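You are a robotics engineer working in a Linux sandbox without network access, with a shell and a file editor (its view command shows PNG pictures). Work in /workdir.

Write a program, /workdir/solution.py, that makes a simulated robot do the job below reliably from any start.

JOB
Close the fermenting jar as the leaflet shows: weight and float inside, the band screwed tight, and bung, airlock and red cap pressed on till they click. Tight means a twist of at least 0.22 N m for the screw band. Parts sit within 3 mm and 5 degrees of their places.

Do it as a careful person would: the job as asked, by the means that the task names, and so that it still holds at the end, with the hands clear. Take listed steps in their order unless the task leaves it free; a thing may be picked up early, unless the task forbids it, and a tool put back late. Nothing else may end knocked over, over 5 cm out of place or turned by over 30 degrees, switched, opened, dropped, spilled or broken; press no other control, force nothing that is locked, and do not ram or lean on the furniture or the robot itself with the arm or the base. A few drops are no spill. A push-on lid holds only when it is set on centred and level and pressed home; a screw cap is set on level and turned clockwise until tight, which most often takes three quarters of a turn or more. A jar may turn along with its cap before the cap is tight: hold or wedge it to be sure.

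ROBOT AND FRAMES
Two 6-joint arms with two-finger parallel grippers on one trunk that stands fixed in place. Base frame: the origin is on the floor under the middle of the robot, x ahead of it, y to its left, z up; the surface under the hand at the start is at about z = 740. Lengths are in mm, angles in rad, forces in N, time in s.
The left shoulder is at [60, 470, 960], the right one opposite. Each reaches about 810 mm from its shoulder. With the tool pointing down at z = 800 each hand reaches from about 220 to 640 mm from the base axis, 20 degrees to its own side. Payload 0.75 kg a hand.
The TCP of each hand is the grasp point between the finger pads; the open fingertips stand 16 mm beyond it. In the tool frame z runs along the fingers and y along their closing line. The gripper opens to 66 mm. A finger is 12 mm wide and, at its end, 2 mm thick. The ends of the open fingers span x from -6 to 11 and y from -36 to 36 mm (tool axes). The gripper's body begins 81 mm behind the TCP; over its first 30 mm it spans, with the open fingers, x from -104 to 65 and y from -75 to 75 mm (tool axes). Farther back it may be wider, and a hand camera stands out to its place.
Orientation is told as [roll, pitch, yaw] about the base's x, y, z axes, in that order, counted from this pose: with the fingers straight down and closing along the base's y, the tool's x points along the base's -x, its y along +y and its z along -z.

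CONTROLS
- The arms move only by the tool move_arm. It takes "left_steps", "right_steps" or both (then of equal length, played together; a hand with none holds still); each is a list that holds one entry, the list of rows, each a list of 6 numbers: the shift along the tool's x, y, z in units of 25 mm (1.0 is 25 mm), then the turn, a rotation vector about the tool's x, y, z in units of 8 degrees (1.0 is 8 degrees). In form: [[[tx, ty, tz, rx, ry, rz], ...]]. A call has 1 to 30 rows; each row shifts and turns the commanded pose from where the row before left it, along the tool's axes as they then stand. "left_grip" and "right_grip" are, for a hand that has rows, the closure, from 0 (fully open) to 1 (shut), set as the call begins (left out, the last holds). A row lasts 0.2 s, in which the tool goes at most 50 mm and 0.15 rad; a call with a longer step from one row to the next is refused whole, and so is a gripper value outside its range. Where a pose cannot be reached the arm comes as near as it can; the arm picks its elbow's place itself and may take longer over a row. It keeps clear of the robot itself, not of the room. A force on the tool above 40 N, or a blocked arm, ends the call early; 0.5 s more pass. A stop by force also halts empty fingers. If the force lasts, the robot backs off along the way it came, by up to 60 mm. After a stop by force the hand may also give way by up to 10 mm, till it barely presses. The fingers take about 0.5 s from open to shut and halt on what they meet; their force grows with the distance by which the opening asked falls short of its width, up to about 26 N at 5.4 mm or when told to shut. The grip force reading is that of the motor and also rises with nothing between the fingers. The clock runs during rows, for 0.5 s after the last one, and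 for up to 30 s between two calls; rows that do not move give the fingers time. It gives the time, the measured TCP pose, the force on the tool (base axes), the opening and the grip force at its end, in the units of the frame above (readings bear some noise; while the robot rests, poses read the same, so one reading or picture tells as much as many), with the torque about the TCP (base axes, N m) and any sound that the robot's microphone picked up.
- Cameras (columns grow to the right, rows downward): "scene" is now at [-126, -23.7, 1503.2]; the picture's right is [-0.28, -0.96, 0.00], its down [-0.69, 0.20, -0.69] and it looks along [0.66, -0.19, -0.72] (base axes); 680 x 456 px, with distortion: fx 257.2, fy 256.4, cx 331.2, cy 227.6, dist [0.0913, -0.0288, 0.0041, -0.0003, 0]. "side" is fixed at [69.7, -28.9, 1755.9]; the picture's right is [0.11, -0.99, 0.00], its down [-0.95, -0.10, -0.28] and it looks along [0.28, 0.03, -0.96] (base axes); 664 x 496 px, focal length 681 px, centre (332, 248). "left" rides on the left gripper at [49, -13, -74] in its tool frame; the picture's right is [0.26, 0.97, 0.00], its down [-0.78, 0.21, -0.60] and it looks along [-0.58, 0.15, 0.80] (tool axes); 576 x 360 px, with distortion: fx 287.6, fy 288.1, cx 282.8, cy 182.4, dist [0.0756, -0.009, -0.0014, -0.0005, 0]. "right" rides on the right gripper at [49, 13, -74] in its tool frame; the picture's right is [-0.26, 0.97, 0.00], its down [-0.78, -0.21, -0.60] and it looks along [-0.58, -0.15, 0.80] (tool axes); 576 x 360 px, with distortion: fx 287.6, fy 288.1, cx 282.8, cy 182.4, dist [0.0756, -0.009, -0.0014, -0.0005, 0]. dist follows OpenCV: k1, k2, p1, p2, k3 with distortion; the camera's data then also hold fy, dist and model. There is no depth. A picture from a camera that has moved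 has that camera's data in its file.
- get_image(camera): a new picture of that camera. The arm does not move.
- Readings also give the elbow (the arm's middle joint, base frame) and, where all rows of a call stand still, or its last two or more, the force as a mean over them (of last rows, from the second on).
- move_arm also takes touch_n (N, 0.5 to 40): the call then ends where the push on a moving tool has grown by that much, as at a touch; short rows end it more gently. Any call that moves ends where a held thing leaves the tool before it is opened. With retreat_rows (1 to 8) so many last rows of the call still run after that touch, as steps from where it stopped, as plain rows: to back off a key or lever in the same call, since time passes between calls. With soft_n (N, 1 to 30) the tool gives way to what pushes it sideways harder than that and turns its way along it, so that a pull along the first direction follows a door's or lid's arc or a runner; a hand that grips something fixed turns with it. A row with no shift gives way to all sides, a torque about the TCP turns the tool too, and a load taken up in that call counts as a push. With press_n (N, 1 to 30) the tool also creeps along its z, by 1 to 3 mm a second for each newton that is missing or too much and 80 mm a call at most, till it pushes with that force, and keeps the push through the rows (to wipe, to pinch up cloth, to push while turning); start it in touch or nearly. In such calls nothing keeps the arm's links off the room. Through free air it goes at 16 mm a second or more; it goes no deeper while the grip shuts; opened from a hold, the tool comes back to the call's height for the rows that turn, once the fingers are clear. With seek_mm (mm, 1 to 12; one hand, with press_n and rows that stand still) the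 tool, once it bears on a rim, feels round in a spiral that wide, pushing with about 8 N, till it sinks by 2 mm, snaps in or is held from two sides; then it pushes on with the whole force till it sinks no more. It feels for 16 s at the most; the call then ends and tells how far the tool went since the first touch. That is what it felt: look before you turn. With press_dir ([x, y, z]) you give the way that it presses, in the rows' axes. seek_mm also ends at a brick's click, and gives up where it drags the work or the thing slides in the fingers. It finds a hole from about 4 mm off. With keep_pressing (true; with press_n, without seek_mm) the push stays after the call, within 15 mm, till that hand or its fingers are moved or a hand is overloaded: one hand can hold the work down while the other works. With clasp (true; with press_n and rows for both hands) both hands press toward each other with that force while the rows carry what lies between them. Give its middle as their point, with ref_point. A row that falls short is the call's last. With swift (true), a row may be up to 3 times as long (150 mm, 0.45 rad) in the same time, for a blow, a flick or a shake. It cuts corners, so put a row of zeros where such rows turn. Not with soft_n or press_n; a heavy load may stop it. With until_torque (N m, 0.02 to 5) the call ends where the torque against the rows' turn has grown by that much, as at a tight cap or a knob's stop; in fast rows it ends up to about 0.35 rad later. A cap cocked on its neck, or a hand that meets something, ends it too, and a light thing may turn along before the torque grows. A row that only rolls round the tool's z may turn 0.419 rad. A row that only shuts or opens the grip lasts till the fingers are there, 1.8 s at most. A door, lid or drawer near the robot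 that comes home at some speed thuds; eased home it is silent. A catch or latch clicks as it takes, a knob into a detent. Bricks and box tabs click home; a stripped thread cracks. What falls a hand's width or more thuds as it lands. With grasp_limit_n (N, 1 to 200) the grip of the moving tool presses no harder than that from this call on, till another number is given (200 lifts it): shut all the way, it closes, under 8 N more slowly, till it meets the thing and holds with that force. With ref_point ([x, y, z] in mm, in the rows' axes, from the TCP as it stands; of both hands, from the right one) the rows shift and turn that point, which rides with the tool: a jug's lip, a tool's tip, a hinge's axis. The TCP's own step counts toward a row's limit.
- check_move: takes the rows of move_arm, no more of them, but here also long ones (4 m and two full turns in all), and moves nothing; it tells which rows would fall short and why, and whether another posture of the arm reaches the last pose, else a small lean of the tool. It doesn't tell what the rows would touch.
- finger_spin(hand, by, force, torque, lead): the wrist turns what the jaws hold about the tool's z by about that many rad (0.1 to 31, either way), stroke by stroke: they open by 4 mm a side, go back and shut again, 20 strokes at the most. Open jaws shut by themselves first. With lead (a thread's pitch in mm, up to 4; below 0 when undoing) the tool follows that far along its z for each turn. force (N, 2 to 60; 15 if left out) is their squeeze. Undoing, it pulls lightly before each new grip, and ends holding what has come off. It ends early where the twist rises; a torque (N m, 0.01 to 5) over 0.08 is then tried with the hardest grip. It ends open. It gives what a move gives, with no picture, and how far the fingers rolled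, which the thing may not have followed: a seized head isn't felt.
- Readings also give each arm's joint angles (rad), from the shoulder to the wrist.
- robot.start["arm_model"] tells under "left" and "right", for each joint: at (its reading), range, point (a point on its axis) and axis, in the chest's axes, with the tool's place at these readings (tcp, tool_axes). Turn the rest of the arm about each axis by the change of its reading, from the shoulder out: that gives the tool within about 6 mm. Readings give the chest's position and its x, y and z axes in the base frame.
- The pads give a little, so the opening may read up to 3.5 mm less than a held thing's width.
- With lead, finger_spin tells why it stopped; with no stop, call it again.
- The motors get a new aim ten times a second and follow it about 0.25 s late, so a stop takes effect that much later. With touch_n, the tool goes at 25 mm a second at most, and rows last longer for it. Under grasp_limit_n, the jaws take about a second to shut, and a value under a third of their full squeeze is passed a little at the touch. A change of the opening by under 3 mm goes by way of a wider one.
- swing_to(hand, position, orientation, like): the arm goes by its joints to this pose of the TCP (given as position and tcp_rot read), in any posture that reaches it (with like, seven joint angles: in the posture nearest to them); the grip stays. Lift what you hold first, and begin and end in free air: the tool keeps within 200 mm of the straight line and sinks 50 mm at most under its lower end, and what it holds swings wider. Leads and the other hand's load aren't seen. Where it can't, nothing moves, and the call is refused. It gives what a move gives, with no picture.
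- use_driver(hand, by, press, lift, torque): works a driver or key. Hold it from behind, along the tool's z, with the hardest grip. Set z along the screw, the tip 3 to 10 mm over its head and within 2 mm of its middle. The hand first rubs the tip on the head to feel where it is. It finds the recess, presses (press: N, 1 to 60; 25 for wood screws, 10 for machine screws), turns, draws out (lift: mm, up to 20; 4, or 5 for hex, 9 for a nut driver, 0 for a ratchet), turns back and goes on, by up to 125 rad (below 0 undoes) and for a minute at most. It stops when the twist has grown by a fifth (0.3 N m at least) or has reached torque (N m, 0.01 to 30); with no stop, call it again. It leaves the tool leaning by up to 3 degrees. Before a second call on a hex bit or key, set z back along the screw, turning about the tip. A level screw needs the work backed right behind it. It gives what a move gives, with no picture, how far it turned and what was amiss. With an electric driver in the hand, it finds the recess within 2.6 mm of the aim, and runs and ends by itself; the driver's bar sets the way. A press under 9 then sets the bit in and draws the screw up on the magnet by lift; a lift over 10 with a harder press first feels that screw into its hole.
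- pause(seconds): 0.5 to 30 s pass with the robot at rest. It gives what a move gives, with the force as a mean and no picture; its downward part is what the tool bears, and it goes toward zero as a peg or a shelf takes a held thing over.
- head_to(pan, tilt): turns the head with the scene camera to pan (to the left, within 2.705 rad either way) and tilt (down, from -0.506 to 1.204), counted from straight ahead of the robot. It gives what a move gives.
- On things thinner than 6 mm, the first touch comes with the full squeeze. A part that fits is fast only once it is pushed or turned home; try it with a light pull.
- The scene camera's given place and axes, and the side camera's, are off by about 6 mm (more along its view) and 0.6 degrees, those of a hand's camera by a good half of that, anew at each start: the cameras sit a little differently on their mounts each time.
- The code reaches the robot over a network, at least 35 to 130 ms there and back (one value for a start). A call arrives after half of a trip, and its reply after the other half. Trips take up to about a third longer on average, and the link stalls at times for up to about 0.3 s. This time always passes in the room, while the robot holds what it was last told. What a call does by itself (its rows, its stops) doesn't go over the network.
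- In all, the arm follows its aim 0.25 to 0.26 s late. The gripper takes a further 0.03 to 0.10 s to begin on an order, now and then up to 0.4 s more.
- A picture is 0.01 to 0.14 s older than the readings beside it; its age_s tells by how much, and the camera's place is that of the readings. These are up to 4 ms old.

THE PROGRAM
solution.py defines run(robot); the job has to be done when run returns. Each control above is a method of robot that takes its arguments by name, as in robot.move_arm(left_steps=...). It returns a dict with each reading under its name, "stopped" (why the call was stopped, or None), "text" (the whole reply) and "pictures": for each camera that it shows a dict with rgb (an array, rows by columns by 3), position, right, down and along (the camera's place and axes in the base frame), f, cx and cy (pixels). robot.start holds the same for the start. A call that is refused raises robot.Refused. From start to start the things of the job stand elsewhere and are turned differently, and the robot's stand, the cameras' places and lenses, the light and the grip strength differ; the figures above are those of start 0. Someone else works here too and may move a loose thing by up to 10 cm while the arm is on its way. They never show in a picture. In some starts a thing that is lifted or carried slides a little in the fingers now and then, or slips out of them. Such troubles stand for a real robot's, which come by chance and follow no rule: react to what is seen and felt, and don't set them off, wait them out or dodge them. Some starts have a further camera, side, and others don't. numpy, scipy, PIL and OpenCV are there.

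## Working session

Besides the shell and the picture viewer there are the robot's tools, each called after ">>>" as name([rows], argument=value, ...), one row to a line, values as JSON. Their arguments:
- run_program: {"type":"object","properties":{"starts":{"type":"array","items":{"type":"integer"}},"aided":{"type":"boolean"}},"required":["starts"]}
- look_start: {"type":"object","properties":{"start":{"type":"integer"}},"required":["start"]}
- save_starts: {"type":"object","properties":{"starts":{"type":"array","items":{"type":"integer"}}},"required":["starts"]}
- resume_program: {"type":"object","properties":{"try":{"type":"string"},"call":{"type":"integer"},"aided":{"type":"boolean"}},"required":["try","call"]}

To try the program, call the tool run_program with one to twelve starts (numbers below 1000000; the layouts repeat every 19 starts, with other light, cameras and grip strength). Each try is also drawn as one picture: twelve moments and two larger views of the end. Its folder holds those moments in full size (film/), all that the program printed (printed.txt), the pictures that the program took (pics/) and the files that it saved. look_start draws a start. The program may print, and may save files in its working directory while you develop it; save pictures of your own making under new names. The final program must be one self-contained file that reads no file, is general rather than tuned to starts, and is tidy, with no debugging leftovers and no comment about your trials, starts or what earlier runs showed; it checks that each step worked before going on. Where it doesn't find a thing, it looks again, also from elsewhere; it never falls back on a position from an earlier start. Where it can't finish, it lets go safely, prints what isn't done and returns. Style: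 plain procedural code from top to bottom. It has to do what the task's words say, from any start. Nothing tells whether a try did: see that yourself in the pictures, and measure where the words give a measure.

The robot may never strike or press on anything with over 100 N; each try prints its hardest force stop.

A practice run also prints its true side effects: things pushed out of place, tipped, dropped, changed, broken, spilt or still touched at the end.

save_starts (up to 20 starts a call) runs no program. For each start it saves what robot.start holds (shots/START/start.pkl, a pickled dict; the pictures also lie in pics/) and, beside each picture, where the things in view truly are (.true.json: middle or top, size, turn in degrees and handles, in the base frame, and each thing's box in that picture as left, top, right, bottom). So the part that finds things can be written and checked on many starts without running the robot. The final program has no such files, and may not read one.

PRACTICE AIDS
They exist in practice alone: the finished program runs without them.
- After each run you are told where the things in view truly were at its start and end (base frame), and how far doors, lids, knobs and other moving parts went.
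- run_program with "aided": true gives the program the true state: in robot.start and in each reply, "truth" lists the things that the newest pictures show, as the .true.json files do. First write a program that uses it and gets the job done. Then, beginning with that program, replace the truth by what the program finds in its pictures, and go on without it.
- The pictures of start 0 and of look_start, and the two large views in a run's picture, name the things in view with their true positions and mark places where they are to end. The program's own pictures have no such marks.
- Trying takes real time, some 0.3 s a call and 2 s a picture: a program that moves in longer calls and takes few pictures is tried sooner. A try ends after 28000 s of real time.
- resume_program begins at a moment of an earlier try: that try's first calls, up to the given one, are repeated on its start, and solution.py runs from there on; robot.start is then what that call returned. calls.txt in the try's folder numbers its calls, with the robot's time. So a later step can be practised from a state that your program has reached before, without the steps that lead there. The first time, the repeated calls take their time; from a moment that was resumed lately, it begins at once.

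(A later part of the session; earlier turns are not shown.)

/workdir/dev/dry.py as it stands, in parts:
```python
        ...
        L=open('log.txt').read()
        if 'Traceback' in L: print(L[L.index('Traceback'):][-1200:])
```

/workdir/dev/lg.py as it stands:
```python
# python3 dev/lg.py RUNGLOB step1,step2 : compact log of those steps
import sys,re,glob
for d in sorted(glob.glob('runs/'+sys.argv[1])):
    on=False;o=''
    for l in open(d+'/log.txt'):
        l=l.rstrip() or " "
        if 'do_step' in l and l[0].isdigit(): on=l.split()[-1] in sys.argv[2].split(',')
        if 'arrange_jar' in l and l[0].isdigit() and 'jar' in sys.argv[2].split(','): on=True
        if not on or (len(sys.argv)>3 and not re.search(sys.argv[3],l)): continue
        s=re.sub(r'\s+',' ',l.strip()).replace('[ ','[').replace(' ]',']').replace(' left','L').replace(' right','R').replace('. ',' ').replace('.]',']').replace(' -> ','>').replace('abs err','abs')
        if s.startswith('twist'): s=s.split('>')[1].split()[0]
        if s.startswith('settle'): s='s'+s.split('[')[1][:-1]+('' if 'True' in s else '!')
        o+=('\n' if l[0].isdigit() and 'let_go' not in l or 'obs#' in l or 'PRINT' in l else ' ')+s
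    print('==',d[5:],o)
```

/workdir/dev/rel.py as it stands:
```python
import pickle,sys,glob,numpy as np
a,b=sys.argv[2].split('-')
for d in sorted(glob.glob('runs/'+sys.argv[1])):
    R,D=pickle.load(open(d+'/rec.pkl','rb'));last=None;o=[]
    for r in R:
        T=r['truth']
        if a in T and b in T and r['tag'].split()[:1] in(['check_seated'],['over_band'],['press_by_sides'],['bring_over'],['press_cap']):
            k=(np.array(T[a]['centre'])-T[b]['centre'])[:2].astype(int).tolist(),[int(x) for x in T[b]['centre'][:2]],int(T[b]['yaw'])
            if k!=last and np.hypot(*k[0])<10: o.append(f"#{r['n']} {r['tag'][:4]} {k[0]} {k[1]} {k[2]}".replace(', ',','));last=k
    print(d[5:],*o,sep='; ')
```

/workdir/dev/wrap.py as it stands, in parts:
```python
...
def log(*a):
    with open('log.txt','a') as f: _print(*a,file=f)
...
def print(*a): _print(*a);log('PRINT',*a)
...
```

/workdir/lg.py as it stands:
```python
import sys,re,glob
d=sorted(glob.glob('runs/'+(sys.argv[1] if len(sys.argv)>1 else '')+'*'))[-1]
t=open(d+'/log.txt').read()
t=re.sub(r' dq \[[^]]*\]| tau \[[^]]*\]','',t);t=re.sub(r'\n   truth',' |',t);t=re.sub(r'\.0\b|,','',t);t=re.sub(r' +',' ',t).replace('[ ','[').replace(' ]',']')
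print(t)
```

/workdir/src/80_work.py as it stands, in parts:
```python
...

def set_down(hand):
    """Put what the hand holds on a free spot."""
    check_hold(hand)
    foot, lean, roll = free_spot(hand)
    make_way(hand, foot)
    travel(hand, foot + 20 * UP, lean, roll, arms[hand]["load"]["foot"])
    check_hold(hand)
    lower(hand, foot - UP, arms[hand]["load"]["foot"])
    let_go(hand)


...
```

>>> run_program(starts=[0,8,1,3,5,6], aided=true)

```text
start 0: the program ran to its end; ended at 1247 s after 747 calls; force stops 0; side effects: none; picture: runs/045_start0/film.png
truly, at the start (base frame, mm): fermenting jar middle [335.0, 107.0, 807.0], turned -3.0 degrees; pickling weight middle [290.0, -25.0, 771.0], turned -90.0 degrees; airlock lid middle [370.0, -25.0, 767.0], turned -90.0 degrees; airlock float middle [285.0, -85.0, 779.0], turned -90.0 degrees; screw band middle [365.0, -110.0, 767.0], turned -90.0 degrees; rubber bung middle [288.0, -264.0, 752.0], turned 42.0 degrees; airlock middle [438.0, 141.0, 778.0], turned -114.0 degrees; airlock cap middle [290.0, -198.0, 764.0], turned -90.0 degrees; airlock parts board middle [330.0, -110.0, 749.0], turned -90.0 degrees; fermenting jar leaflet middle [638.0, 130.0, 873.0], turned -93.0 degrees
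truly, at the end (base frame, mm): fermenting jar middle [209.0, 132.0, 807.0], turned 177.0 degrees; pickling weight middle [211.0, 129.0, 852.0], turned 75.0 degrees; airlock lid middle [209.0, 132.0, 878.0], turned 101.0 degrees; airlock float middle [209.0, 133.0, 937.0], turned -95.0 degrees; screw band middle [209.0, 132.0, 871.0], turned -3.0 degrees; rubber bung middle [209.0, 132.0, 887.0], turned 54.0 degrees; airlock middle [209.0, 132.0, 925.0], turned -148.0 degrees; airlock cap middle [209.0, 132.0, 962.0], turned -65.0 degrees; shipping label middle [445.0, 770.0, 815.0], turned -90.0 degrees; airlock parts board middle [330.0, -110.0, 749.0], turned -90.0 degrees
Trouble: the jar is not where it should be
Trouble: the jar is not where it should be
Trouble: the jar is not where it should be
Trouble: the airlock has shifted in the fingers
Trouble: the airlock is not where it should be
Trouble: the airlock has shifted in the fingers
Trouble: the airlock is not where it should be
Trouble: not all of these have clicked: bung, airlock, cap

start 8: the program ran to its end; ended at 833 s after 558 calls; force stops 0; side effects: none; picture: runs/045_start8/film.png
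truly, at the start (base frame, mm): fermenting jar middle [403.0, 103.0, 807.0], turned 56.0 degrees; pickling weight middle [325.0, -20.0, 771.0], turned -91.0 degrees; airlock lid middle [404.0, -22.0, 767.0], turned -91.0 degrees; airlock float middle [318.0, -79.0, 779.0], turned -91.0 degrees; screw band middle [397.0, -106.0, 767.0], turned -91.0 degrees; rubber bung middle [508.0, -113.0, 752.0], turned -28.0 degrees; airlock middle [485.0, -299.0, 778.0], turned 49.0 degrees; airlock cap middle [320.0, -193.0, 764.0], turned -91.0 degrees; airlock parts board middle [362.0, -106.0, 749.0], turned -91.0 degrees
truly, at the end (base frame, mm): fermenting jar middle [379.0, 107.0, 807.0], turned -151.0 degrees; pickling weight middle [379.0, 106.0, 852.0], turned 84.0 degrees; airlock lid middle [378.0, 108.0, 878.0], turned 66.0 degrees; airlock float middle [377.0, 108.0, 937.0], turned -76.0 degrees; screw band middle [379.0, 107.0, 871.0], turned -37.0 degrees; rubber bung middle [378.0, 108.0, 887.0], turned -8.0 degrees; airlock middle [378.0, 108.0, 925.0], turned 87.0 degrees; airlock cap middle [379.0, 108.0, 962.0], turned -79.0 degrees; shipping label middle [545.0, 720.0, 815.0], turned -90.0 degrees; airlock parts board middle [362.0, -106.0, 749.0], turned -91.0 degrees
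Trouble: the weight is not where it should be

start 1: the program ran to its end; ended at 558 s after 382 calls; force stops 0; side effects: none; picture: runs/045_start1/film.png
truly, at the start (base frame, mm): fermenting jar middle [531.0, 176.0, 807.0], turned -137.0 degrees; pickling weight middle [313.0, -14.0, 771.0], turned -84.0 degrees; airlock lid middle [392.0, -6.0, 767.0], turned -84.0 degrees; airlock float middle [313.0, -74.0, 779.0], turned -84.0 degrees; screw band middle [396.0, -91.0, 767.0], turned -84.0 degrees; rubber bung middle [448.0, 117.0, 752.0], turned -72.0 degrees; airlock middle [546.0, 42.0, 778.0], turned -83.0 degrees; airlock cap middle [330.0, -186.0, 764.0], turned -84.0 degrees; airlock parts board middle [361.0, -95.0, 749.0], turned -84.0 degrees
truly, at the end (base frame, mm): fermenting jar middle [301.0, 75.0, 807.0], turned 169.0 degrees; pickling weight middle [301.0, 75.0, 852.0], turned -108.0 degrees; airlock lid middle [301.0, 74.0, 878.0], turned -101.0 degrees; airlock float middle [299.0, 74.0, 937.0], turned -69.0 degrees; screw band middle [301.0, 75.0, 871.0], turned 152.0 degrees; rubber bung middle [301.0, 74.0, 887.0], turned -81.0 degrees; airlock middle [301.0, 74.0, 925.0], turned -103.0 degrees; airlock cap middle [301.0, 75.0, 962.0], turned -64.0 degrees

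start 3: the program ran to its end; ended at 761 s after 495 calls; force stops 0; side effects: none; picture: runs/045_start3/film.png
truly, at the start (base frame, mm): fermenting jar middle [375.0, 161.0, 807.0], turned -109.0 degrees; pickling weight middle [335.0, -96.0, 771.0], turned -86.0 degrees; airlock lid middle [415.0, -90.0, 767.0], turned -86.0 degrees; airlock float middle [335.0, -156.0, 779.0], turned -86.0 degrees; screw band middle [416.0, -175.0, 767.0], turned -86.0 degrees; rubber bung middle [542.0, 114.0, 752.0], turned -8.0 degrees; airlock middle [574.0, -27.0, 778.0], turned -31.0 degrees; airlock cap middle [348.0, -268.0, 764.0], turned -86.0 degrees; airlock parts board middle [381.0, -177.0, 749.0], turned -86.0 degrees; fermenting jar leaflet middle [732.0, 142.0, 873.0], turned -97.0 degrees
truly, at the end (base frame, mm): fermenting jar middle [350.0, 114.0, 807.0], turned -146.0 degrees; pickling weight middle [349.0, 114.0, 852.0], turned -105.0 degrees; airlock lid middle [350.0, 114.0, 878.0], turned -110.0 degrees; airlock float middle [351.0, 113.0, 937.0], turned -72.0 degrees; screw band middle [350.0, 114.0, 871.0], turned 173.0 degrees; rubber bung middle [350.0, 114.0, 887.0], turned -26.0 degrees; airlock middle [350.0, 114.0, 925.0], turned -8.0 degrees; airlock cap middle [350.0, 114.0, 962.0], turned -50.0 degrees; airlock parts board middle [381.0, -177.0, 749.0], turned -86.0 degrees; shipping label middle [545.0, 720.0, 815.0], turned -90.0 degrees
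Trouble: not all of these have clicked: bung, airlock, cap

start 5: the program ran to its end; ended at 1292 s after 826 calls; force stops 0; side effects: none; picture: runs/045_start5/film.png
truly, at the start (base frame, mm): fermenting jar middle [434.0, 244.0, 807.0], turned 171.0 degrees; pickling weight middle [345.0, -95.0, 771.0], turned -89.0 degrees; airlock lid middle [425.0, -93.0, 767.0], turned -89.0 degrees; airlock float middle [341.0, -155.0, 779.0], turned -89.0 degrees; screw band middle [422.0, -178.0, 767.0], turned -89.0 degrees; rubber bung middle [291.0, -12.0, 752.0], turned -144.0 degrees; airlock middle [436.0, 142.0, 778.0], turned 38.0 degrees; airlock cap middle [349.0, -268.0, 764.0], turned -89.0 degrees; airlock parts board middle [387.0, -179.0, 749.0], turned -89.0 degrees; fermenting jar leaflet middle [667.0, 113.0, 873.0], turned -107.0 degrees
truly, at the end (base frame, mm): fermenting jar middle [276.0, 111.0, 807.0], turned -30.0 degrees; pickling weight middle [277.0, 109.0, 852.0], turned 91.0 degrees; airlock lid middle [276.0, 111.0, 878.0], turned 97.0 degrees; airlock float middle [276.0, 109.0, 937.0], turned -71.0 degrees; screw band middle [276.0, 111.0, 871.0], turned 7.0 degrees; rubber bung middle [276.0, 111.0, 887.0], turned -135.0 degrees; airlock middle [276.0, 111.0, 925.0], turned 18.0 degrees; airlock cap middle [276.0, 111.0, 962.0], turned -55.0 degrees; airlock parts board middle [387.0, -179.0, 749.0], turned -89.0 degrees; shipping label middle [495.0, 720.0, 815.0], turned -90.0 degrees; label feeder middle [521.0, 720.0, 777.0], turned -90.0 degrees
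Trouble: the weight does not sit in its place
Trouble: the jar is not where it should be
Trouble: the jar is not where it should be
Trouble: the jar is not where it should be
Trouble: the jar is not where it should be
Trouble: the airlock could not be brought into its seat

start 6: the program ran to its end; ended at 518 s after 361 calls; force stops 0; side effects: none; picture: runs/045_start6/film.png
truly, at the start (base frame, mm): fermenting jar middle [432.0, 89.0, 807.0], turned 116.0 degrees; pickling weight middle [335.0, -116.0, 771.0], turned -101.0 degrees; airlock lid middle [413.0, -131.0, 767.0], turned -101.0 degrees; airlock float middle [318.0, -174.0, 779.0], turned -101.0 degrees; screw band middle [391.0, -214.0, 767.0], turned -101.0 degrees; rubber bung middle [359.0, -397.0, 752.0], turned -70.0 degrees; airlock middle [473.0, -23.0, 778.0], turned -92.0 degrees; airlock cap middle [301.0, -285.0, 764.0], turned -101.0 degrees; airlock parts board middle [357.0, -207.0, 749.0], turned -101.0 degrees; fermenting jar leaflet middle [630.0, 90.0, 873.0], turned -82.0 degrees
truly, at the end (base frame, mm): fermenting jar middle [352.0, 50.0, 807.0], turned 82.0 degrees; pickling weight middle [352.0, 50.0, 852.0], turned -116.0 degrees; airlock lid middle [351.0, 50.0, 878.0], turned -121.0 degrees; airlock float middle [350.0, 50.0, 937.0], turned -86.0 degrees; screw band middle [352.0, 50.0, 871.0], turned 162.0 degrees; rubber bung middle [351.0, 50.0, 887.0], turned -22.0 degrees; airlock middle [351.0, 50.0, 925.0], turned -74.0 degrees; airlock cap middle [351.0, 51.0, 962.0], turned -78.0 degrees; shipping label middle [495.0, 670.0, 815.0], turned -90.0 degrees; airlock parts board middle [357.0, -207.0, 749.0], turned -101.0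 degrees; label feeder middle [521.0, 670.0, 777.0], turned -90.0 degrees
```

```bash
cd /workdir && cat > dev/sm.py <<'E'
# python3 dev/sm.py RUNGLOB : one-paragraph summary per try
import sys,re,glob
for d in sorted(glob.glob('runs/'+sys.argv[1])):
    o='';n=0
    for l in open(d+'/log.txt'):
        w=l.split()
        if not w: continue
        if 'do_step' in l and l[0].isdigit(): o+=f' |{w[3][:4].upper()}{w[0]}'
        elif w[0]=='PRINT': o+=' !'+' '.join(w[2:])[:44]+'!'
        elif w[0]=='>>>': o+=' '+''.join(w[1:]).replace('snap','+').replace('pop','-').replace(',','');n+=l.count('snap')-l.count('pop')
        elif 'press_' in l and l[0].isdigit(): o+=' p'+(w[3][0].upper() if len(w)>3 else 'C')
        elif 'set_down' in l and l[0].isdigit(): o+=' down'
        elif 'pick' in l and 'jar' in l and l[0].isdigit(): o+=' mvjar'
        elif w[0] in('END','STOPPED','Traceback'): o+=' '+l.strip()
    print(d[5:],'clicks',n,o)
E
python3 dev/sm.py '045*'; for s in 0 5; do grep -B4 -A9 "jar is not" runs/045_start$s/log.txt | cut -c1-170 | grep -v "settle\|lower\|grip" | head -50; done
```

```text
045_start0 clicks 3  |CALI0 |JAR'52 mvjar |WEIG95 |LID143 |BAND177 |SCRE219 !the jar is not where it should be! |SCRE384 !the jar is not where it should be! |SCRE463 !the jar is not where it should be! |SCRE542 |BUNG647 + |AIRL689 !the airlock has shifted in the fingers! down |AIRL751 !the airlock is not where it should be! |AIRL787 !the airlock has shifted in the fingers! down |AIRL854 !the airlock is not where it should be! |AIRL873 + |FLOA934 |CAP982 - pB + pA - pB + pA - pB + pA - pB + pA pC + !not all of these have clicked: bung, airlock! |CAP1246 END 1246 real 1838
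045_start1 clicks 3  |CALI0 |JAR'52 mvjar |WEIG99 |LID155 |BAND198 |SCRE255 |BUNG344 + |AIRL384 + |FLOA437 |CAP493 pC + END 558 real 886
045_start3 clicks 3  |CALI0 |JAR'52 mvjar |WEIG95 |LID146 |BAND197 |SCRE259 |BUNG355 + |AIRL390 + |FLOA457 |CAP503 pC - pB + pA pC - pB + pA - pB + pA - pB + !not all of these have clicked: bung, airlock! |CAP738 pC + END 761 real 1067
045_start5 clicks 3  |CALI0 |JAR'51 mvjar |WEIG94 !the weight does not sit in its place! |WEIG169 |LID233 |BAND269 |SCRE313 !the jar is not where it should be! |SCRE477 !the jar is not where it should be! |SCRE587 !the jar is not where it should be! |SCRE669 !the jar is not where it should be! |SCRE746 |BUNG839 + |AIRL898 !the airlock could not be brought into its se! down |AIRL1056 + - pB + |FLOA1161 |CAP1209 pC + END 1292 real 1697
045_start6 clicks 3  |CALI0 |JAR'50 mvjar |WEIG106 |LID162 |BAND196 |SCRE232 |BUNG324 + |AIRL372 + |FLOA415 |CAP457 pC + END 518 real 837
045_start8 clicks 3  |CALI0 |JAR'51 |WEIG51 !the weight is not where it should be! |WEIG95 |LID163 |BAND206 |SCRE268 !screw failed the band is not screwed down ti! |BUNG432 + |AIRL476 + |FLOA534 |CAP589 pC - pB + pA - pB + pA - pB + pA pC + END 833 real 1241
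      twist left 0.30 32 -> 0.33 [1] [-3.8 -7.7 28.7]
      twist left -0.03 32 -> 0.15 [1] [-2.4 -7.7 30. ]
      twist left 0.00 0 -> 0.12 [1] [-3.  -0.3  0.5]
357 #235 is_seated left band
PRINT Trouble: the jar is not where it should be
365 #240 take_stock
374 #242 survey ()
   find jar [275.   77.  739.9] ax [-0.0, 0.0, 1.0] m 0.65 c 0.50 mid [274.7  77.  807.4] TRUE [275.0, 77.0, 807.0] t0
384 #247 arrange_jar
      best_place -> ([275.   77.  739.9] None None) [0]
384 #247 do_step screwing
384 #247 touch_band left -2.90
   obs#252 ja87 we68 li48 ba86 band-lid [-0.4  0.7 -8.3] tilt [-0.1 -0. ] TRUE [ 0.  0. -7.] tilt 0 abs err [ 0.2 -1.6  0.5]
--
      twist left 1.14 20 -> -0.11 [1] [ 4.  -5.1 20.4]
      twist left -0.03 20 -> -0.18 [1] [ 3.9 -3.7 19.8]
      twist left 0.00 0 -> -0.07 [1] [-1.6  3.   0.3]
426 #269 touch_band left -2.90
PRINT Trouble: the jar is not where it should be
439 #274 take_stock
452 #278 survey ()
   find jar [245.6 109.1 740.2] ax [-0.0, 0.0, 1.0] m 0.74 c 0.56 mid [245.4 109.1 807.7] TRUE [245.0, 108.0, 807.0] t0
463 #283 arrange_jar
      best_place -> ([245.6 109.1 740.2] None None) [0]
463 #283 do_step screwing
463 #283 touch_band left -2.90
   obs#288 ja84 we63 li47 ba88 band-lid [-0.2  0.3 -7.9] tilt [-0.1 -0. ] TRUE [ 0.  0. -7.] tilt 0 abs err [-0.1 -0.2  0.4]
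--
      twist left 1.14 20 -> -0.03 [1] [ 0.4 -0.4 18.4]
      twist left -0.03 20 -> -0.15 [1] [ 0.9 -1.  19.7]
      twist left 0.00 0 -> -0.10 [1] [ 1.1 -1.5  1.1]
505 #305 touch_band left -2.90
PRINT Trouble: the jar is not where it should be
518 #310 take_stock
531 #314 survey ()
   find jar [218.5 136.2 740.1] ax [-0.0, 0.0, 1.0] m 0.63 c 0.53 mid [218.2 136.2 807.6] TRUE [218.0, 135.0, 807.0] t0
542 #319 arrange_jar
      best_place -> ([218.5 136.2 740.1] None None) [0]
542 #319 do_step screwing
542 #319 touch_band left -2.90
   obs#324 ja65 we71 li48 ba88 band-lid [-0.6  0.5 -8.2] tilt [-0. -0.] TRUE [ 0.  0. -7.] tilt 0 abs err [ 0.5 -1.1  0.6]
      twist left 0.30 32 -> 0.39 [1] [  1.3 -13.   33.5]
      twist left -0.03 32 -> 0.15 [1] [  0.  -11.9  33.6]
      twist left 0.00 0 -> 0.06 [1] [-4.2  0.9  2.8]
452 #298 is_seated left band
PRINT Trouble: the jar is not where it should be
458 #302 take_stock
466 #304 survey ()
   find jar [383.6  66.1 740.7] ax [-0.0, -0.0, 1.0] m 0.70 c 0.54 mid [383.5  66.1 808.2] TRUE [380.0, 65.0, 807.0] t0
477 #309 arrange_jar
      best_place -> ([383.6  66.1 740.7] None None) [0]
477 #309 do_step screwing
477 #309 touch_band left -2.90
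   obs#314 ja88 we63 li57 ba83 band-lid [-0.5  0.6 -7.7] tilt [ 0.1 -0. ] TRUE [ 0.  0. -7.] tilt 0 abs err [ 4.1 -1.   1.1]
--
      twist left 0.30 26 -> 0.40 [1] [-4.2 -7.  31.4]
      twist left -0.03 26 -> 0.15 [1] [-12.8   4.7  24.7]
      twist left 0.00 0 -> 0.06 [1] [-2.3  0.9  4.2]
562 #359 is_seated left band
PRINT Trouble: the jar is not where it should be
568 #363 take_stock
576 #365 survey ()
   find jar [347.6  72.4 740.4] ax [-0.0, 0.0, 1.0] m 0.74 c 0.54 mid [347.4  72.4 807.9] TRUE [344.0, 71.0, 807.0] t0
587 #370 arrange_jar
      best_place -> ([347.6  72.4 740.4] None None) [0]
587 #370 do_step screwing
587 #370 touch_band left -2.90
   obs#375 ja86 we68 li63 ba85 band-lid [-0.6  0.2 -7.3] tilt [ 0.  -0.1] TRUE [ 0.  0. -7.] tilt 0 abs err [ 4.1 -0.1  0.9]
--
      twist left 1.14 20 -> -0.00 [1] [ 0.   1.  16.9]
      twist left -0.03 20 -> -0.18 [1] [ 3.8 -5.1 19. ]
      twist left 0.00 0 -> -0.07 [1] [ 2.  -2.3 -0.3]
633 #395 touch_band left -2.90
PRINT Trouble: the jar is not where it should be
646 #400 take_stock
659 #404 survey ()
   find jar [315.4  97.3 740.6] ax [-0.0, 0.0, 1.0] m 0.78 c 0.56 mid [315.3  97.4 808.1] TRUE [312.0, 96.0, 807.0] t0
669 #409 arrange_jar
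      best_place -> ([315.4  97.3 740.6] None None) [0]
669 #409 do_step screwing
669 #409 touch_band left -2.90
   obs#414 ja89 we70 li63 ba85 band-lid [-0.4  0.7 -7.7] tilt [ 0.  -0.1] TRUE [ 0.  0. -7.] tilt 0 abs err [ 3.5 -0.7  1. ]
--
      twist left 1.14 20 -> -0.09 [1] [ 4.9 -3.2 19.4]
      twist left -0.03 20 -> -0.13 [1] [ 3.  -1.7 17.4]
      twist left 0.00 0 -> -0.05 [1] [ 5.  -7.3  4. ]
712 #431 touch_band left -2.90
PRINT Trouble: the jar is not where it should be
724 #436 take_stock
736 #439 survey ()
   find jar [282.6 113.3 740.3] ax [-0.0, 0.0, 1.0] m 0.72 c 0.51 mid [282.5 113.4 807.8] TRUE [279.0, 112.0, 807.0] t0
```

```bash
cd /workdir && python3 dev/lg.py '045*' screwing "twist|touch_band|PRINT|obs" | sed -E 's/ja[0-9]+ we[0-9]+ li[0-9]+ ba[0-9]+ band-lid//; s/tilt \[[^]]*\]//; s/tilt 0//' | grep -v "touch_band" | cut -c1-220; python3 dev/rel.py '045*' band-jar | cut -c1-600
```

```text
== 045_start0 
obs#157  [-0.3 0.4 -2.4]  TRUE [0 0 -2]  abs [-0.5 -0.7 -0.3] 0.03 0.01 0.08 0.05 0.07 0.08 0.01 -0.07 -0.02
obs#178  [-0.5 0.1 -6.1]  TRUE [0 0 -5]  abs [0 -0.9 0] 0.04 -0.01 0.07 0.05 0.04 0.03 0.05 0.03 0.04 0.06 0.27 0.36 0.30 0.31 0.27 0.31 0.30 0.22 0.27 0.28 0.26 0.05 -0.00
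obs#217  [4.9 -5.8 -6.1]  TRUE [0 1 -7]  abs [6.5 5.9 -2.6] -0.01 -0.03 0.27 0.40 0.33 0.15 0.12
PRINT Trouble: the jar is not where it should be
obs#252  [-0.4 0.7 -8.3]  TRUE [0 0 -7]  abs [0.2 -1.6 0.5] 0.02 0.02 0.18 0.20 0.20 0.23 -0.11 -0.18 -0.07
PRINT Trouble: the jar is not where it should be
obs#288  [-0.2 0.3 -7.9]  TRUE [0 0 -7]  abs [-0.1 -0.2 0.4] 0.05 0.00 0.19 0.21 0.24 0.21 -0.03 -0.15 -0.10
PRINT Trouble: the jar is not where it should be
obs#324  [-0.6 0.5 -8.2]  TRUE [0 0 -7]  abs [0.5 -1.1 0.6] 0.01 0.03 0.21 0.25 0.30 0.15 -0.02 -0.05 -0.05
obs#348  [-1.2 2.8 -7.2]  TRUE [0 0 -7]  abs [0.4 -3.4 -0.7] -0.06 -0.05 0.15 0.28 0.25 0.16 0.24 0.14 0.15 0.26 0.48 0.21 0.12 0.24 0.16 0.21 0.22 0.33 0.33 0.09 0.07
obs#380  [0 -0.4 -7.4]  TRUE [0 0 -7]  abs [-0.6 1.1 -0.9]
== 045_start1 
obs#177  [-0.4 0.9 -2.6]  TRUE [-1 1 -2]  abs [0.9 -1.7 -0.9] -0.01 -0.00 0.02 0.06 0.07 -0.01 0.02 -0.03 0.00
obs#198  [-0.2 0.8 -5.7]  TRUE [0 1 -6]  abs [1.4 -1.2 -1.1] -0.01 0.00 0.05 0.08 0.04 0.06 0.05 0.06 0.05 0.18 0.39 0.39 0.11 0.02
obs#225  [0.1 -0 -7.8]  TRUE [0 1 -7]  abs [1 -0.2 -1]
== 045_start3 
obs#178  [-0.5 0.3 -3]  TRUE [0 0 -2]  abs [3.1 -5.9 1] 0.03 0.03 0.06 0.05 0.10 0.07 0.09 -0.04 0.02
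obs#201  [-0.5 0.3 -6.1]  TRUE [-1 0 -6]  abs [3.1 -6 0.6] -0.00 0.02 0.06 0.05 0.07 0.04 0.05 0.07 0.05 0.13 0.41 0.46 0.13 0.02
obs#229  [0.1 -0.1 -7.5]  TRUE [0 0 -7]  abs [2.4 -4.5 -0.9]
== 045_start5 
obs#221  [-0.5 -0.1 -2.4]  TRUE [0 -1 -2]  abs [4.1 -1.3 0.8] 0.01 -0.00 0.08 0.07 0.06 0.08 0.05 -0.10 -0.04
obs#242  [-0.4 -0.1 -6]  TRUE [0 -1 -6]  abs [3.8 -1 0.7] 0.00 -0.00 0.04 0.05 0.06 0.06 0.04 -0.01 0.03 0.14 0.17 0.15 0.16 0.18 0.20 0.18 0.14 0.18 0.20 0.21 0.21 -0.00 -0.02
obs#282  [4.2 5 -10.3]  TRUE [-1 0 -7]  abs [6.1 -0.9 -0.2] -0.07 -0.07 0.31 0.29 0.38 0.39 0.15 0.06
PRINT Trouble: the jar is not where it should be
obs#314  [-0.5 0.6 -7.7]  TRUE [0 0 -7]  abs [4.1 -1 1.1] 0.02 0.00 0.34 0.26 0.25 0.26 0.19 0.05 0.00
obs#340  [5.6 6.2 -11.5]  TRUE [0 -1 -7]  abs [3.9 -1.3 1.6] -0.03 -0.02 0.22 0.24 0.32 0.33 0.40 0.15 0.06
PRINT Trouble: the jar is not where it should be
obs#375  [-0.6 0.2 -7.3]  TRUE [0 0 -7]  abs [4.1 -0.1 0.9] 0.02 0.03 0.22 0.26 0.26 0.23 -0.00 -0.18 -0.07
PRINT Trouble: the jar is not where it should be
obs#414  [-0.4 0.7 -7.7]  TRUE [0 0 -7]  abs [3.5 -0.7 1] 0.01 -0.01 0.25 0.22 0.26 0.20 -0.09 -0.13 -0.05
PRINT Trouble: the jar is not where it should be
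obs#449  [0 0.3 -7.8]  TRUE [1 0 -7]  abs [4.3 0.2 0.8] -0.02 -0.04 0.28 0.30 0.36 0.16 0.26 0.05 0.02
obs#474  [-0.2 0.6 -7.3]  TRUE [0 0 -7]  abs [3.6 -0.5 0.3] -0.04 -0.06 0.28 0.40 0.35 0.14 0.13
obs#499  [0 0 -7.4]  TRUE [0 0 -7]  abs [3.3 1.3 -0.4]
== 045_start6 
obs#168  [0.3 0.4 -3]  TRUE [1 0 -2]  abs [-3.7 -3.6 1.1] 0.02 0.02 0.11 0.07 0.11 0.06 0.08 -0.08 -0.04
obs#191  [0.3 0.3 -6.6]  TRUE [1 0 -6]  abs [-3.9 -3.3 0.8] -0.00 -0.03 0.06 0.09 0.04 0.02 0.07 0.05 0.04 0.15 0.44 0.36 0.03 -0.02
obs#219  [0.4 -0.1 -7.2]  TRUE [1 -1 -7]  abs [-4.1 -2.3 -0.6]
== 045_start8 
obs#182  [-0.4 0.1 -2.3]  TRUE [0 0 -2]  abs [5 -3 -1.8] -0.03 -0.03 0.03 0.07 0.04 0.01 0.09 -0.07 -0.05
obs#210  [-0.6 0.1 -5.7]  TRUE [0 0 -5]  abs [5.8 -4 -1.3] -0.08 -0.02 0.05 0.04 -0.00 0.04 0.05 0.01 0.00 0.05 0.18 0.31 0.22 0.25 0.21 0.24 0.21 0.32 0.23 0.24 0.24 0.07 -0.04
obs#254  [-0.5 0.6 -7.7]  TRUE [0 1 -7]  abs [5.8 -3.3 -0.7] -0.03 -0.05 0.26 0.24 0.31 0.32 0.37 0.31 0.27 0.39 0.36 0.11 -0.02
obs#281  [7.5 0.5 -10.7]  TRUE [1 0 -7]  abs [10.4 -1.7 -3.9]
PRINT dev: screw failed the band is not screwed down tight
045_start0; #393 brin [0,0] [209,132] 178; #697 pres [0,0] [209,132] 177
045_start1; #237 brin [0,0] [301,75] 170; #312 brin [0,0] [301,75] 169
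045_start3; #242 brin [0,0] [349,114] -145; #487 pres [0,0] [350,114] -146
045_start5; #515 brin [0,0] [276,111] -31; #561 brin [0,0] [276,111] -30
045_start6; #232 brin [0,0] [352,50] 82
045_start8; #294 brin [0,0] [378,107] -151; #550 pres [0,1] [379,107] -151
```

```bash
cd /workdir && python3 dev/lg.py '045_start[05]' airlock | sed -E 's/ja[0-9]+ we[0-9]+ li[0-9]+ ba[0-9]+ //; s/airlock-bung//' | cut -c1-250
```

```text
== 045_start0 
689 #411 do_step airlock
689 #411 inspectL airlock 0.50 -0.00 saw [437.6 140.3 738.9] ax [0.0, -0.0, 1.0] m 0.78 c 0.00 mid [437.6 140.3 776.9] TRUE [438.0, 141.0, 778.0] t0
702 #417 pickL airlock 0.50 -0.00 s1 lowerL>0.65 [7] [2.9 -0.8 -1.7] gripL 0 9>31.20 [1]
719 #428 insertL airlock
719 #428 bring_overL airlock
obs#433 bu57 ai27  [-14.4 33 52.4] tilt [4.2 -6.4] TRUE [-14 32 28] tilt 2 abs [-0.7 1 -1.4]
PRINT Trouble: the airlock has shifted in the fingers
729 #433 take_stock
737 #435 survey ()
737 #435 set_downL lowerL>26.69 [2] [3.3 -4.8 2.2] 747 #439 let_goL gripL 50>50.00 [1]
751 #442 arrange_jar best_place>([208 133.1 738.8] None None) [0]
751 #442 do_step airlock
751 #442 inspectL airlock 0.50 -0.00
PRINT Trouble: the airlock is not where it should be
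753 #444 take_stock
760 #446 survey () find airlock None TRUE [364.0, -102.0, 796.0] t0 find airlock [363.4 -103.1 757.5] ax [-0.0, 0.0, 1.0] m 0.66 c 0.14 mid [363.3 -103.1 795.5] TRUE [364.0, -102.0, 796.0] t0
787 #457 arrange_jar best_place>([208 133.1 738.8] None None) [0]
787 #457 do_step airlock
787 #457 inspectL airlock 0.50 0.00 saw [362.6 -102.7 757.3] ax [-0.0, 0.0, 1.0] m 0.80 c 0.00 mid [362.6 -102.7 795.3] TRUE [364.0, -102.0, 796.0] t0
798 #461 pickL airlock 0.50 0.00 s2 lowerL>0.13 [8] [-4.4 7.5 -1.6] gripL 0 9>31.00 [1]
816 #474 insertL airlock
816 #474 bring_overL airlock
obs#479 bu58 ai31  [-13.6 32.7 52.1] tilt [3.9 -6.9] TRUE [-13 32 45] tilt 2 abs [-0.6 1.1 -1.2]
PRINT Trouble: the airlock has shifted in the fingers
826 #479 take_stock
835 #481 survey ()
835 #481 set_downL lowerL>10.44 [6] [-4.8 6.7 0.1] 849 #489 let_goL gripL 50>50.00 [1]
854 #492 arrange_jar best_place>([208.3 133.1 738.9] None None) [0]
854 #492 do_step airlock
854 #492 inspectL airlock 0.50 -0.01
PRINT Trouble: the airlock is not where it should be
855 #494 take_stock
862 #496 survey () find airlock [359.7 -80.3 760.6] ax [-0.02, 0.02, 1.0] m 0.71 c 0.20 mid [358.8 -79.5 798.6] TRUE [361.0, -80.0, 796.0] t0
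873 #501 arrange_jar best_place>([208.3 133.1 738.9] None None) [0]
873 #501 do_step airlock
873 #501 inspectL airlock 0.50 0.02 saw [359.4 -80.7 758.7] ax [-0.02, 0.02, 1.0] m 0.70 c 0.00 mid [358.6 -79.8 796.7] TRUE [361.0, -80.0, 796.0] t0
883 #505 pickL airlock 0.50 0.02 s3 lowerL>-1.86 [7] [-4.1 5.7 -0.4] gripL 0 9>31.20 [1]
902 #518 insertL airlock
902 #518 bring_overL airlock
obs#523 bu58 ai68  [-14 31.2 49.7] tilt [0.7 -0.7] TRUE [-14 31 49] tilt 1 abs [-0.6 0.7 -1.6] s0 s1
obs#527 bu60 ai56  [-0 0.5 27.7] tilt [-0.7 1.5] TRUE [0 1 27] tilt 2 abs [-0.8 1.5 -1.4] s5 lowerL>-0.34 [3] [-0.3 0.1 -3] lowerL>-0.17 [1] [-0.3 1 -3.4] >>> snap lowerL>9.11 [2] [1.6 -0.6 -0.2] 929 #538 let_goL gripL 50>50.00 [1]
== 045_start5 
898 #542 do_step airlock
898 #542 inspectL airlock 0.50 -0.00 saw [439.1 142.7 739.4] ax [-0.0, 0.0, 1.0] m 0.69 c 0.00 mid [439.1 142.7 777.4] TRUE [436.0, 142.0, 778.0] t0
910 #548 pickL airlock 0.50 -0.00 s1 lowerL>-0.04 [5] [3.2 -1.1 -1] gripL 0 9>31.40 [1]
925 #557 insertL airlock
925 #557 bring_overL airlock
obs#562 bu75 ai55  [-23.1 29.5 55.1] tilt [1.5 -3] TRUE [-23 29 54] tilt 0 abs [3.2 0.9 -1.2] s1 s8!
obs#574 bu69 ai57  [-1.7 3.2 27.2] tilt [-3.4 6] TRUE [-1 3 24] tilt 8 abs [3 1 -1.4] s1 s8!
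obs#586 bu67 ai56  [-2.2 5.4 26] tilt [-3 4.2] TRUE [-2 5 23] tilt 6 abs [3.3 1 -1] s1 s8!
obs#598 bu67 ai53  [-0.8 4.5 29.4] tilt [-3.5 5.8] TRUE [-1 5 26] tilt 8 abs [3.3 1 -1.2] s3 s8!
obs#612 bu65 ai54  [-2.6 5 27.6] tilt [-3.5 5.1] TRUE [-3 5 24] tilt 7 abs [2.9 1.1 -1.1] s1 s4
obs#620 bu70 ai56  [-0.9 2.8 26.5] tilt [-0.2 4] TRUE [-2 3 24] tilt 4 abs [2.9 1 -0.9] s3 s8!
obs#634 bu71 ai47  [-2.7 4.4 27.4] tilt [-3.2 6.3] TRUE [-3 4 24] tilt 8 abs [2.4 1.2 -0.8] s1 s8!
obs#646 bu70 ai46  [-2.8 4.6 26.5] tilt [-3.7 3.6] TRUE [-3 4 23] tilt 7 abs [2.9 0.9 -1]
PRINT Trouble: the airlock could not be brought into its seat
1028 #646 take_stock
1036 #648 survey ()
1036 #648 set_downL lowerL>0.67 [6] [9.5 -15.9 -0.5] 1052 #656 let_goL gripL 50>50.20 [1]
1056 #659 arrange_jar best_place>([279 111.9 739] None None) [0]
1056 #659 do_step airlock
1056 #659 inspectL airlock 0.50 -0.08 saw [379.1 -100.8 758.7] ax [-0.01, 0.09, 1.0] m 0.51 c 0.00 mid [378.5 -97.3 796.5] TRUE [376.0, -98.0, 796.0] t0
1058 #661 pickL airlock 0.50 -0.08 s8! lowerL>-0.03 [5] [5.9 -8.9 -0.6] gripL 0 9>31.00 [1]
1082 #677 insertL airlock
1082 #677 bring_overL airlock
obs#682 bu75 ai55  [-22 31.6 52.3] tilt [2.8 -4] TRUE [-21 30 50] tilt 5 abs [3.1 0.8 -1.2] s1 s8!
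obs#694 bu68 ai62  [-1 3.9 27.3] tilt [-2.9 4.7] TRUE [-1 3 25] tilt 4 abs [3.4 0.5 -1.4] s1 s2
obs#700 bu68 ai64  [-1.1 1.8 27.3] tilt [-1.6 2.6] TRUE [-1 1 26] tilt 2 abs [3.3 0.6 -1.5] s0 lowerL>0.27 [3] [1.8 -1.4 -0.9] lowerL>0.09 [1] [-0.2 -0.2 -1] >>> snap lowerL>9.06 [4] [1.7 -4.2 -0.3] 1122 #708 let_goL >>> pop gripL 50>50.00 [1]
1127 #711 press_by_sides bung
obs#718 bu81 ai55  [0.1 -0.2 12.6] tilt [0.2 -0.2] TRUE [0 0 12] tilt 0 abs [0.7 1.9 -1.2] s8! gripR 0 6>22.20 [1] >>> snap lowerR>12.05 [1] [0.8 2.9 0.3] gripR 66.00>65.90 [1]
```

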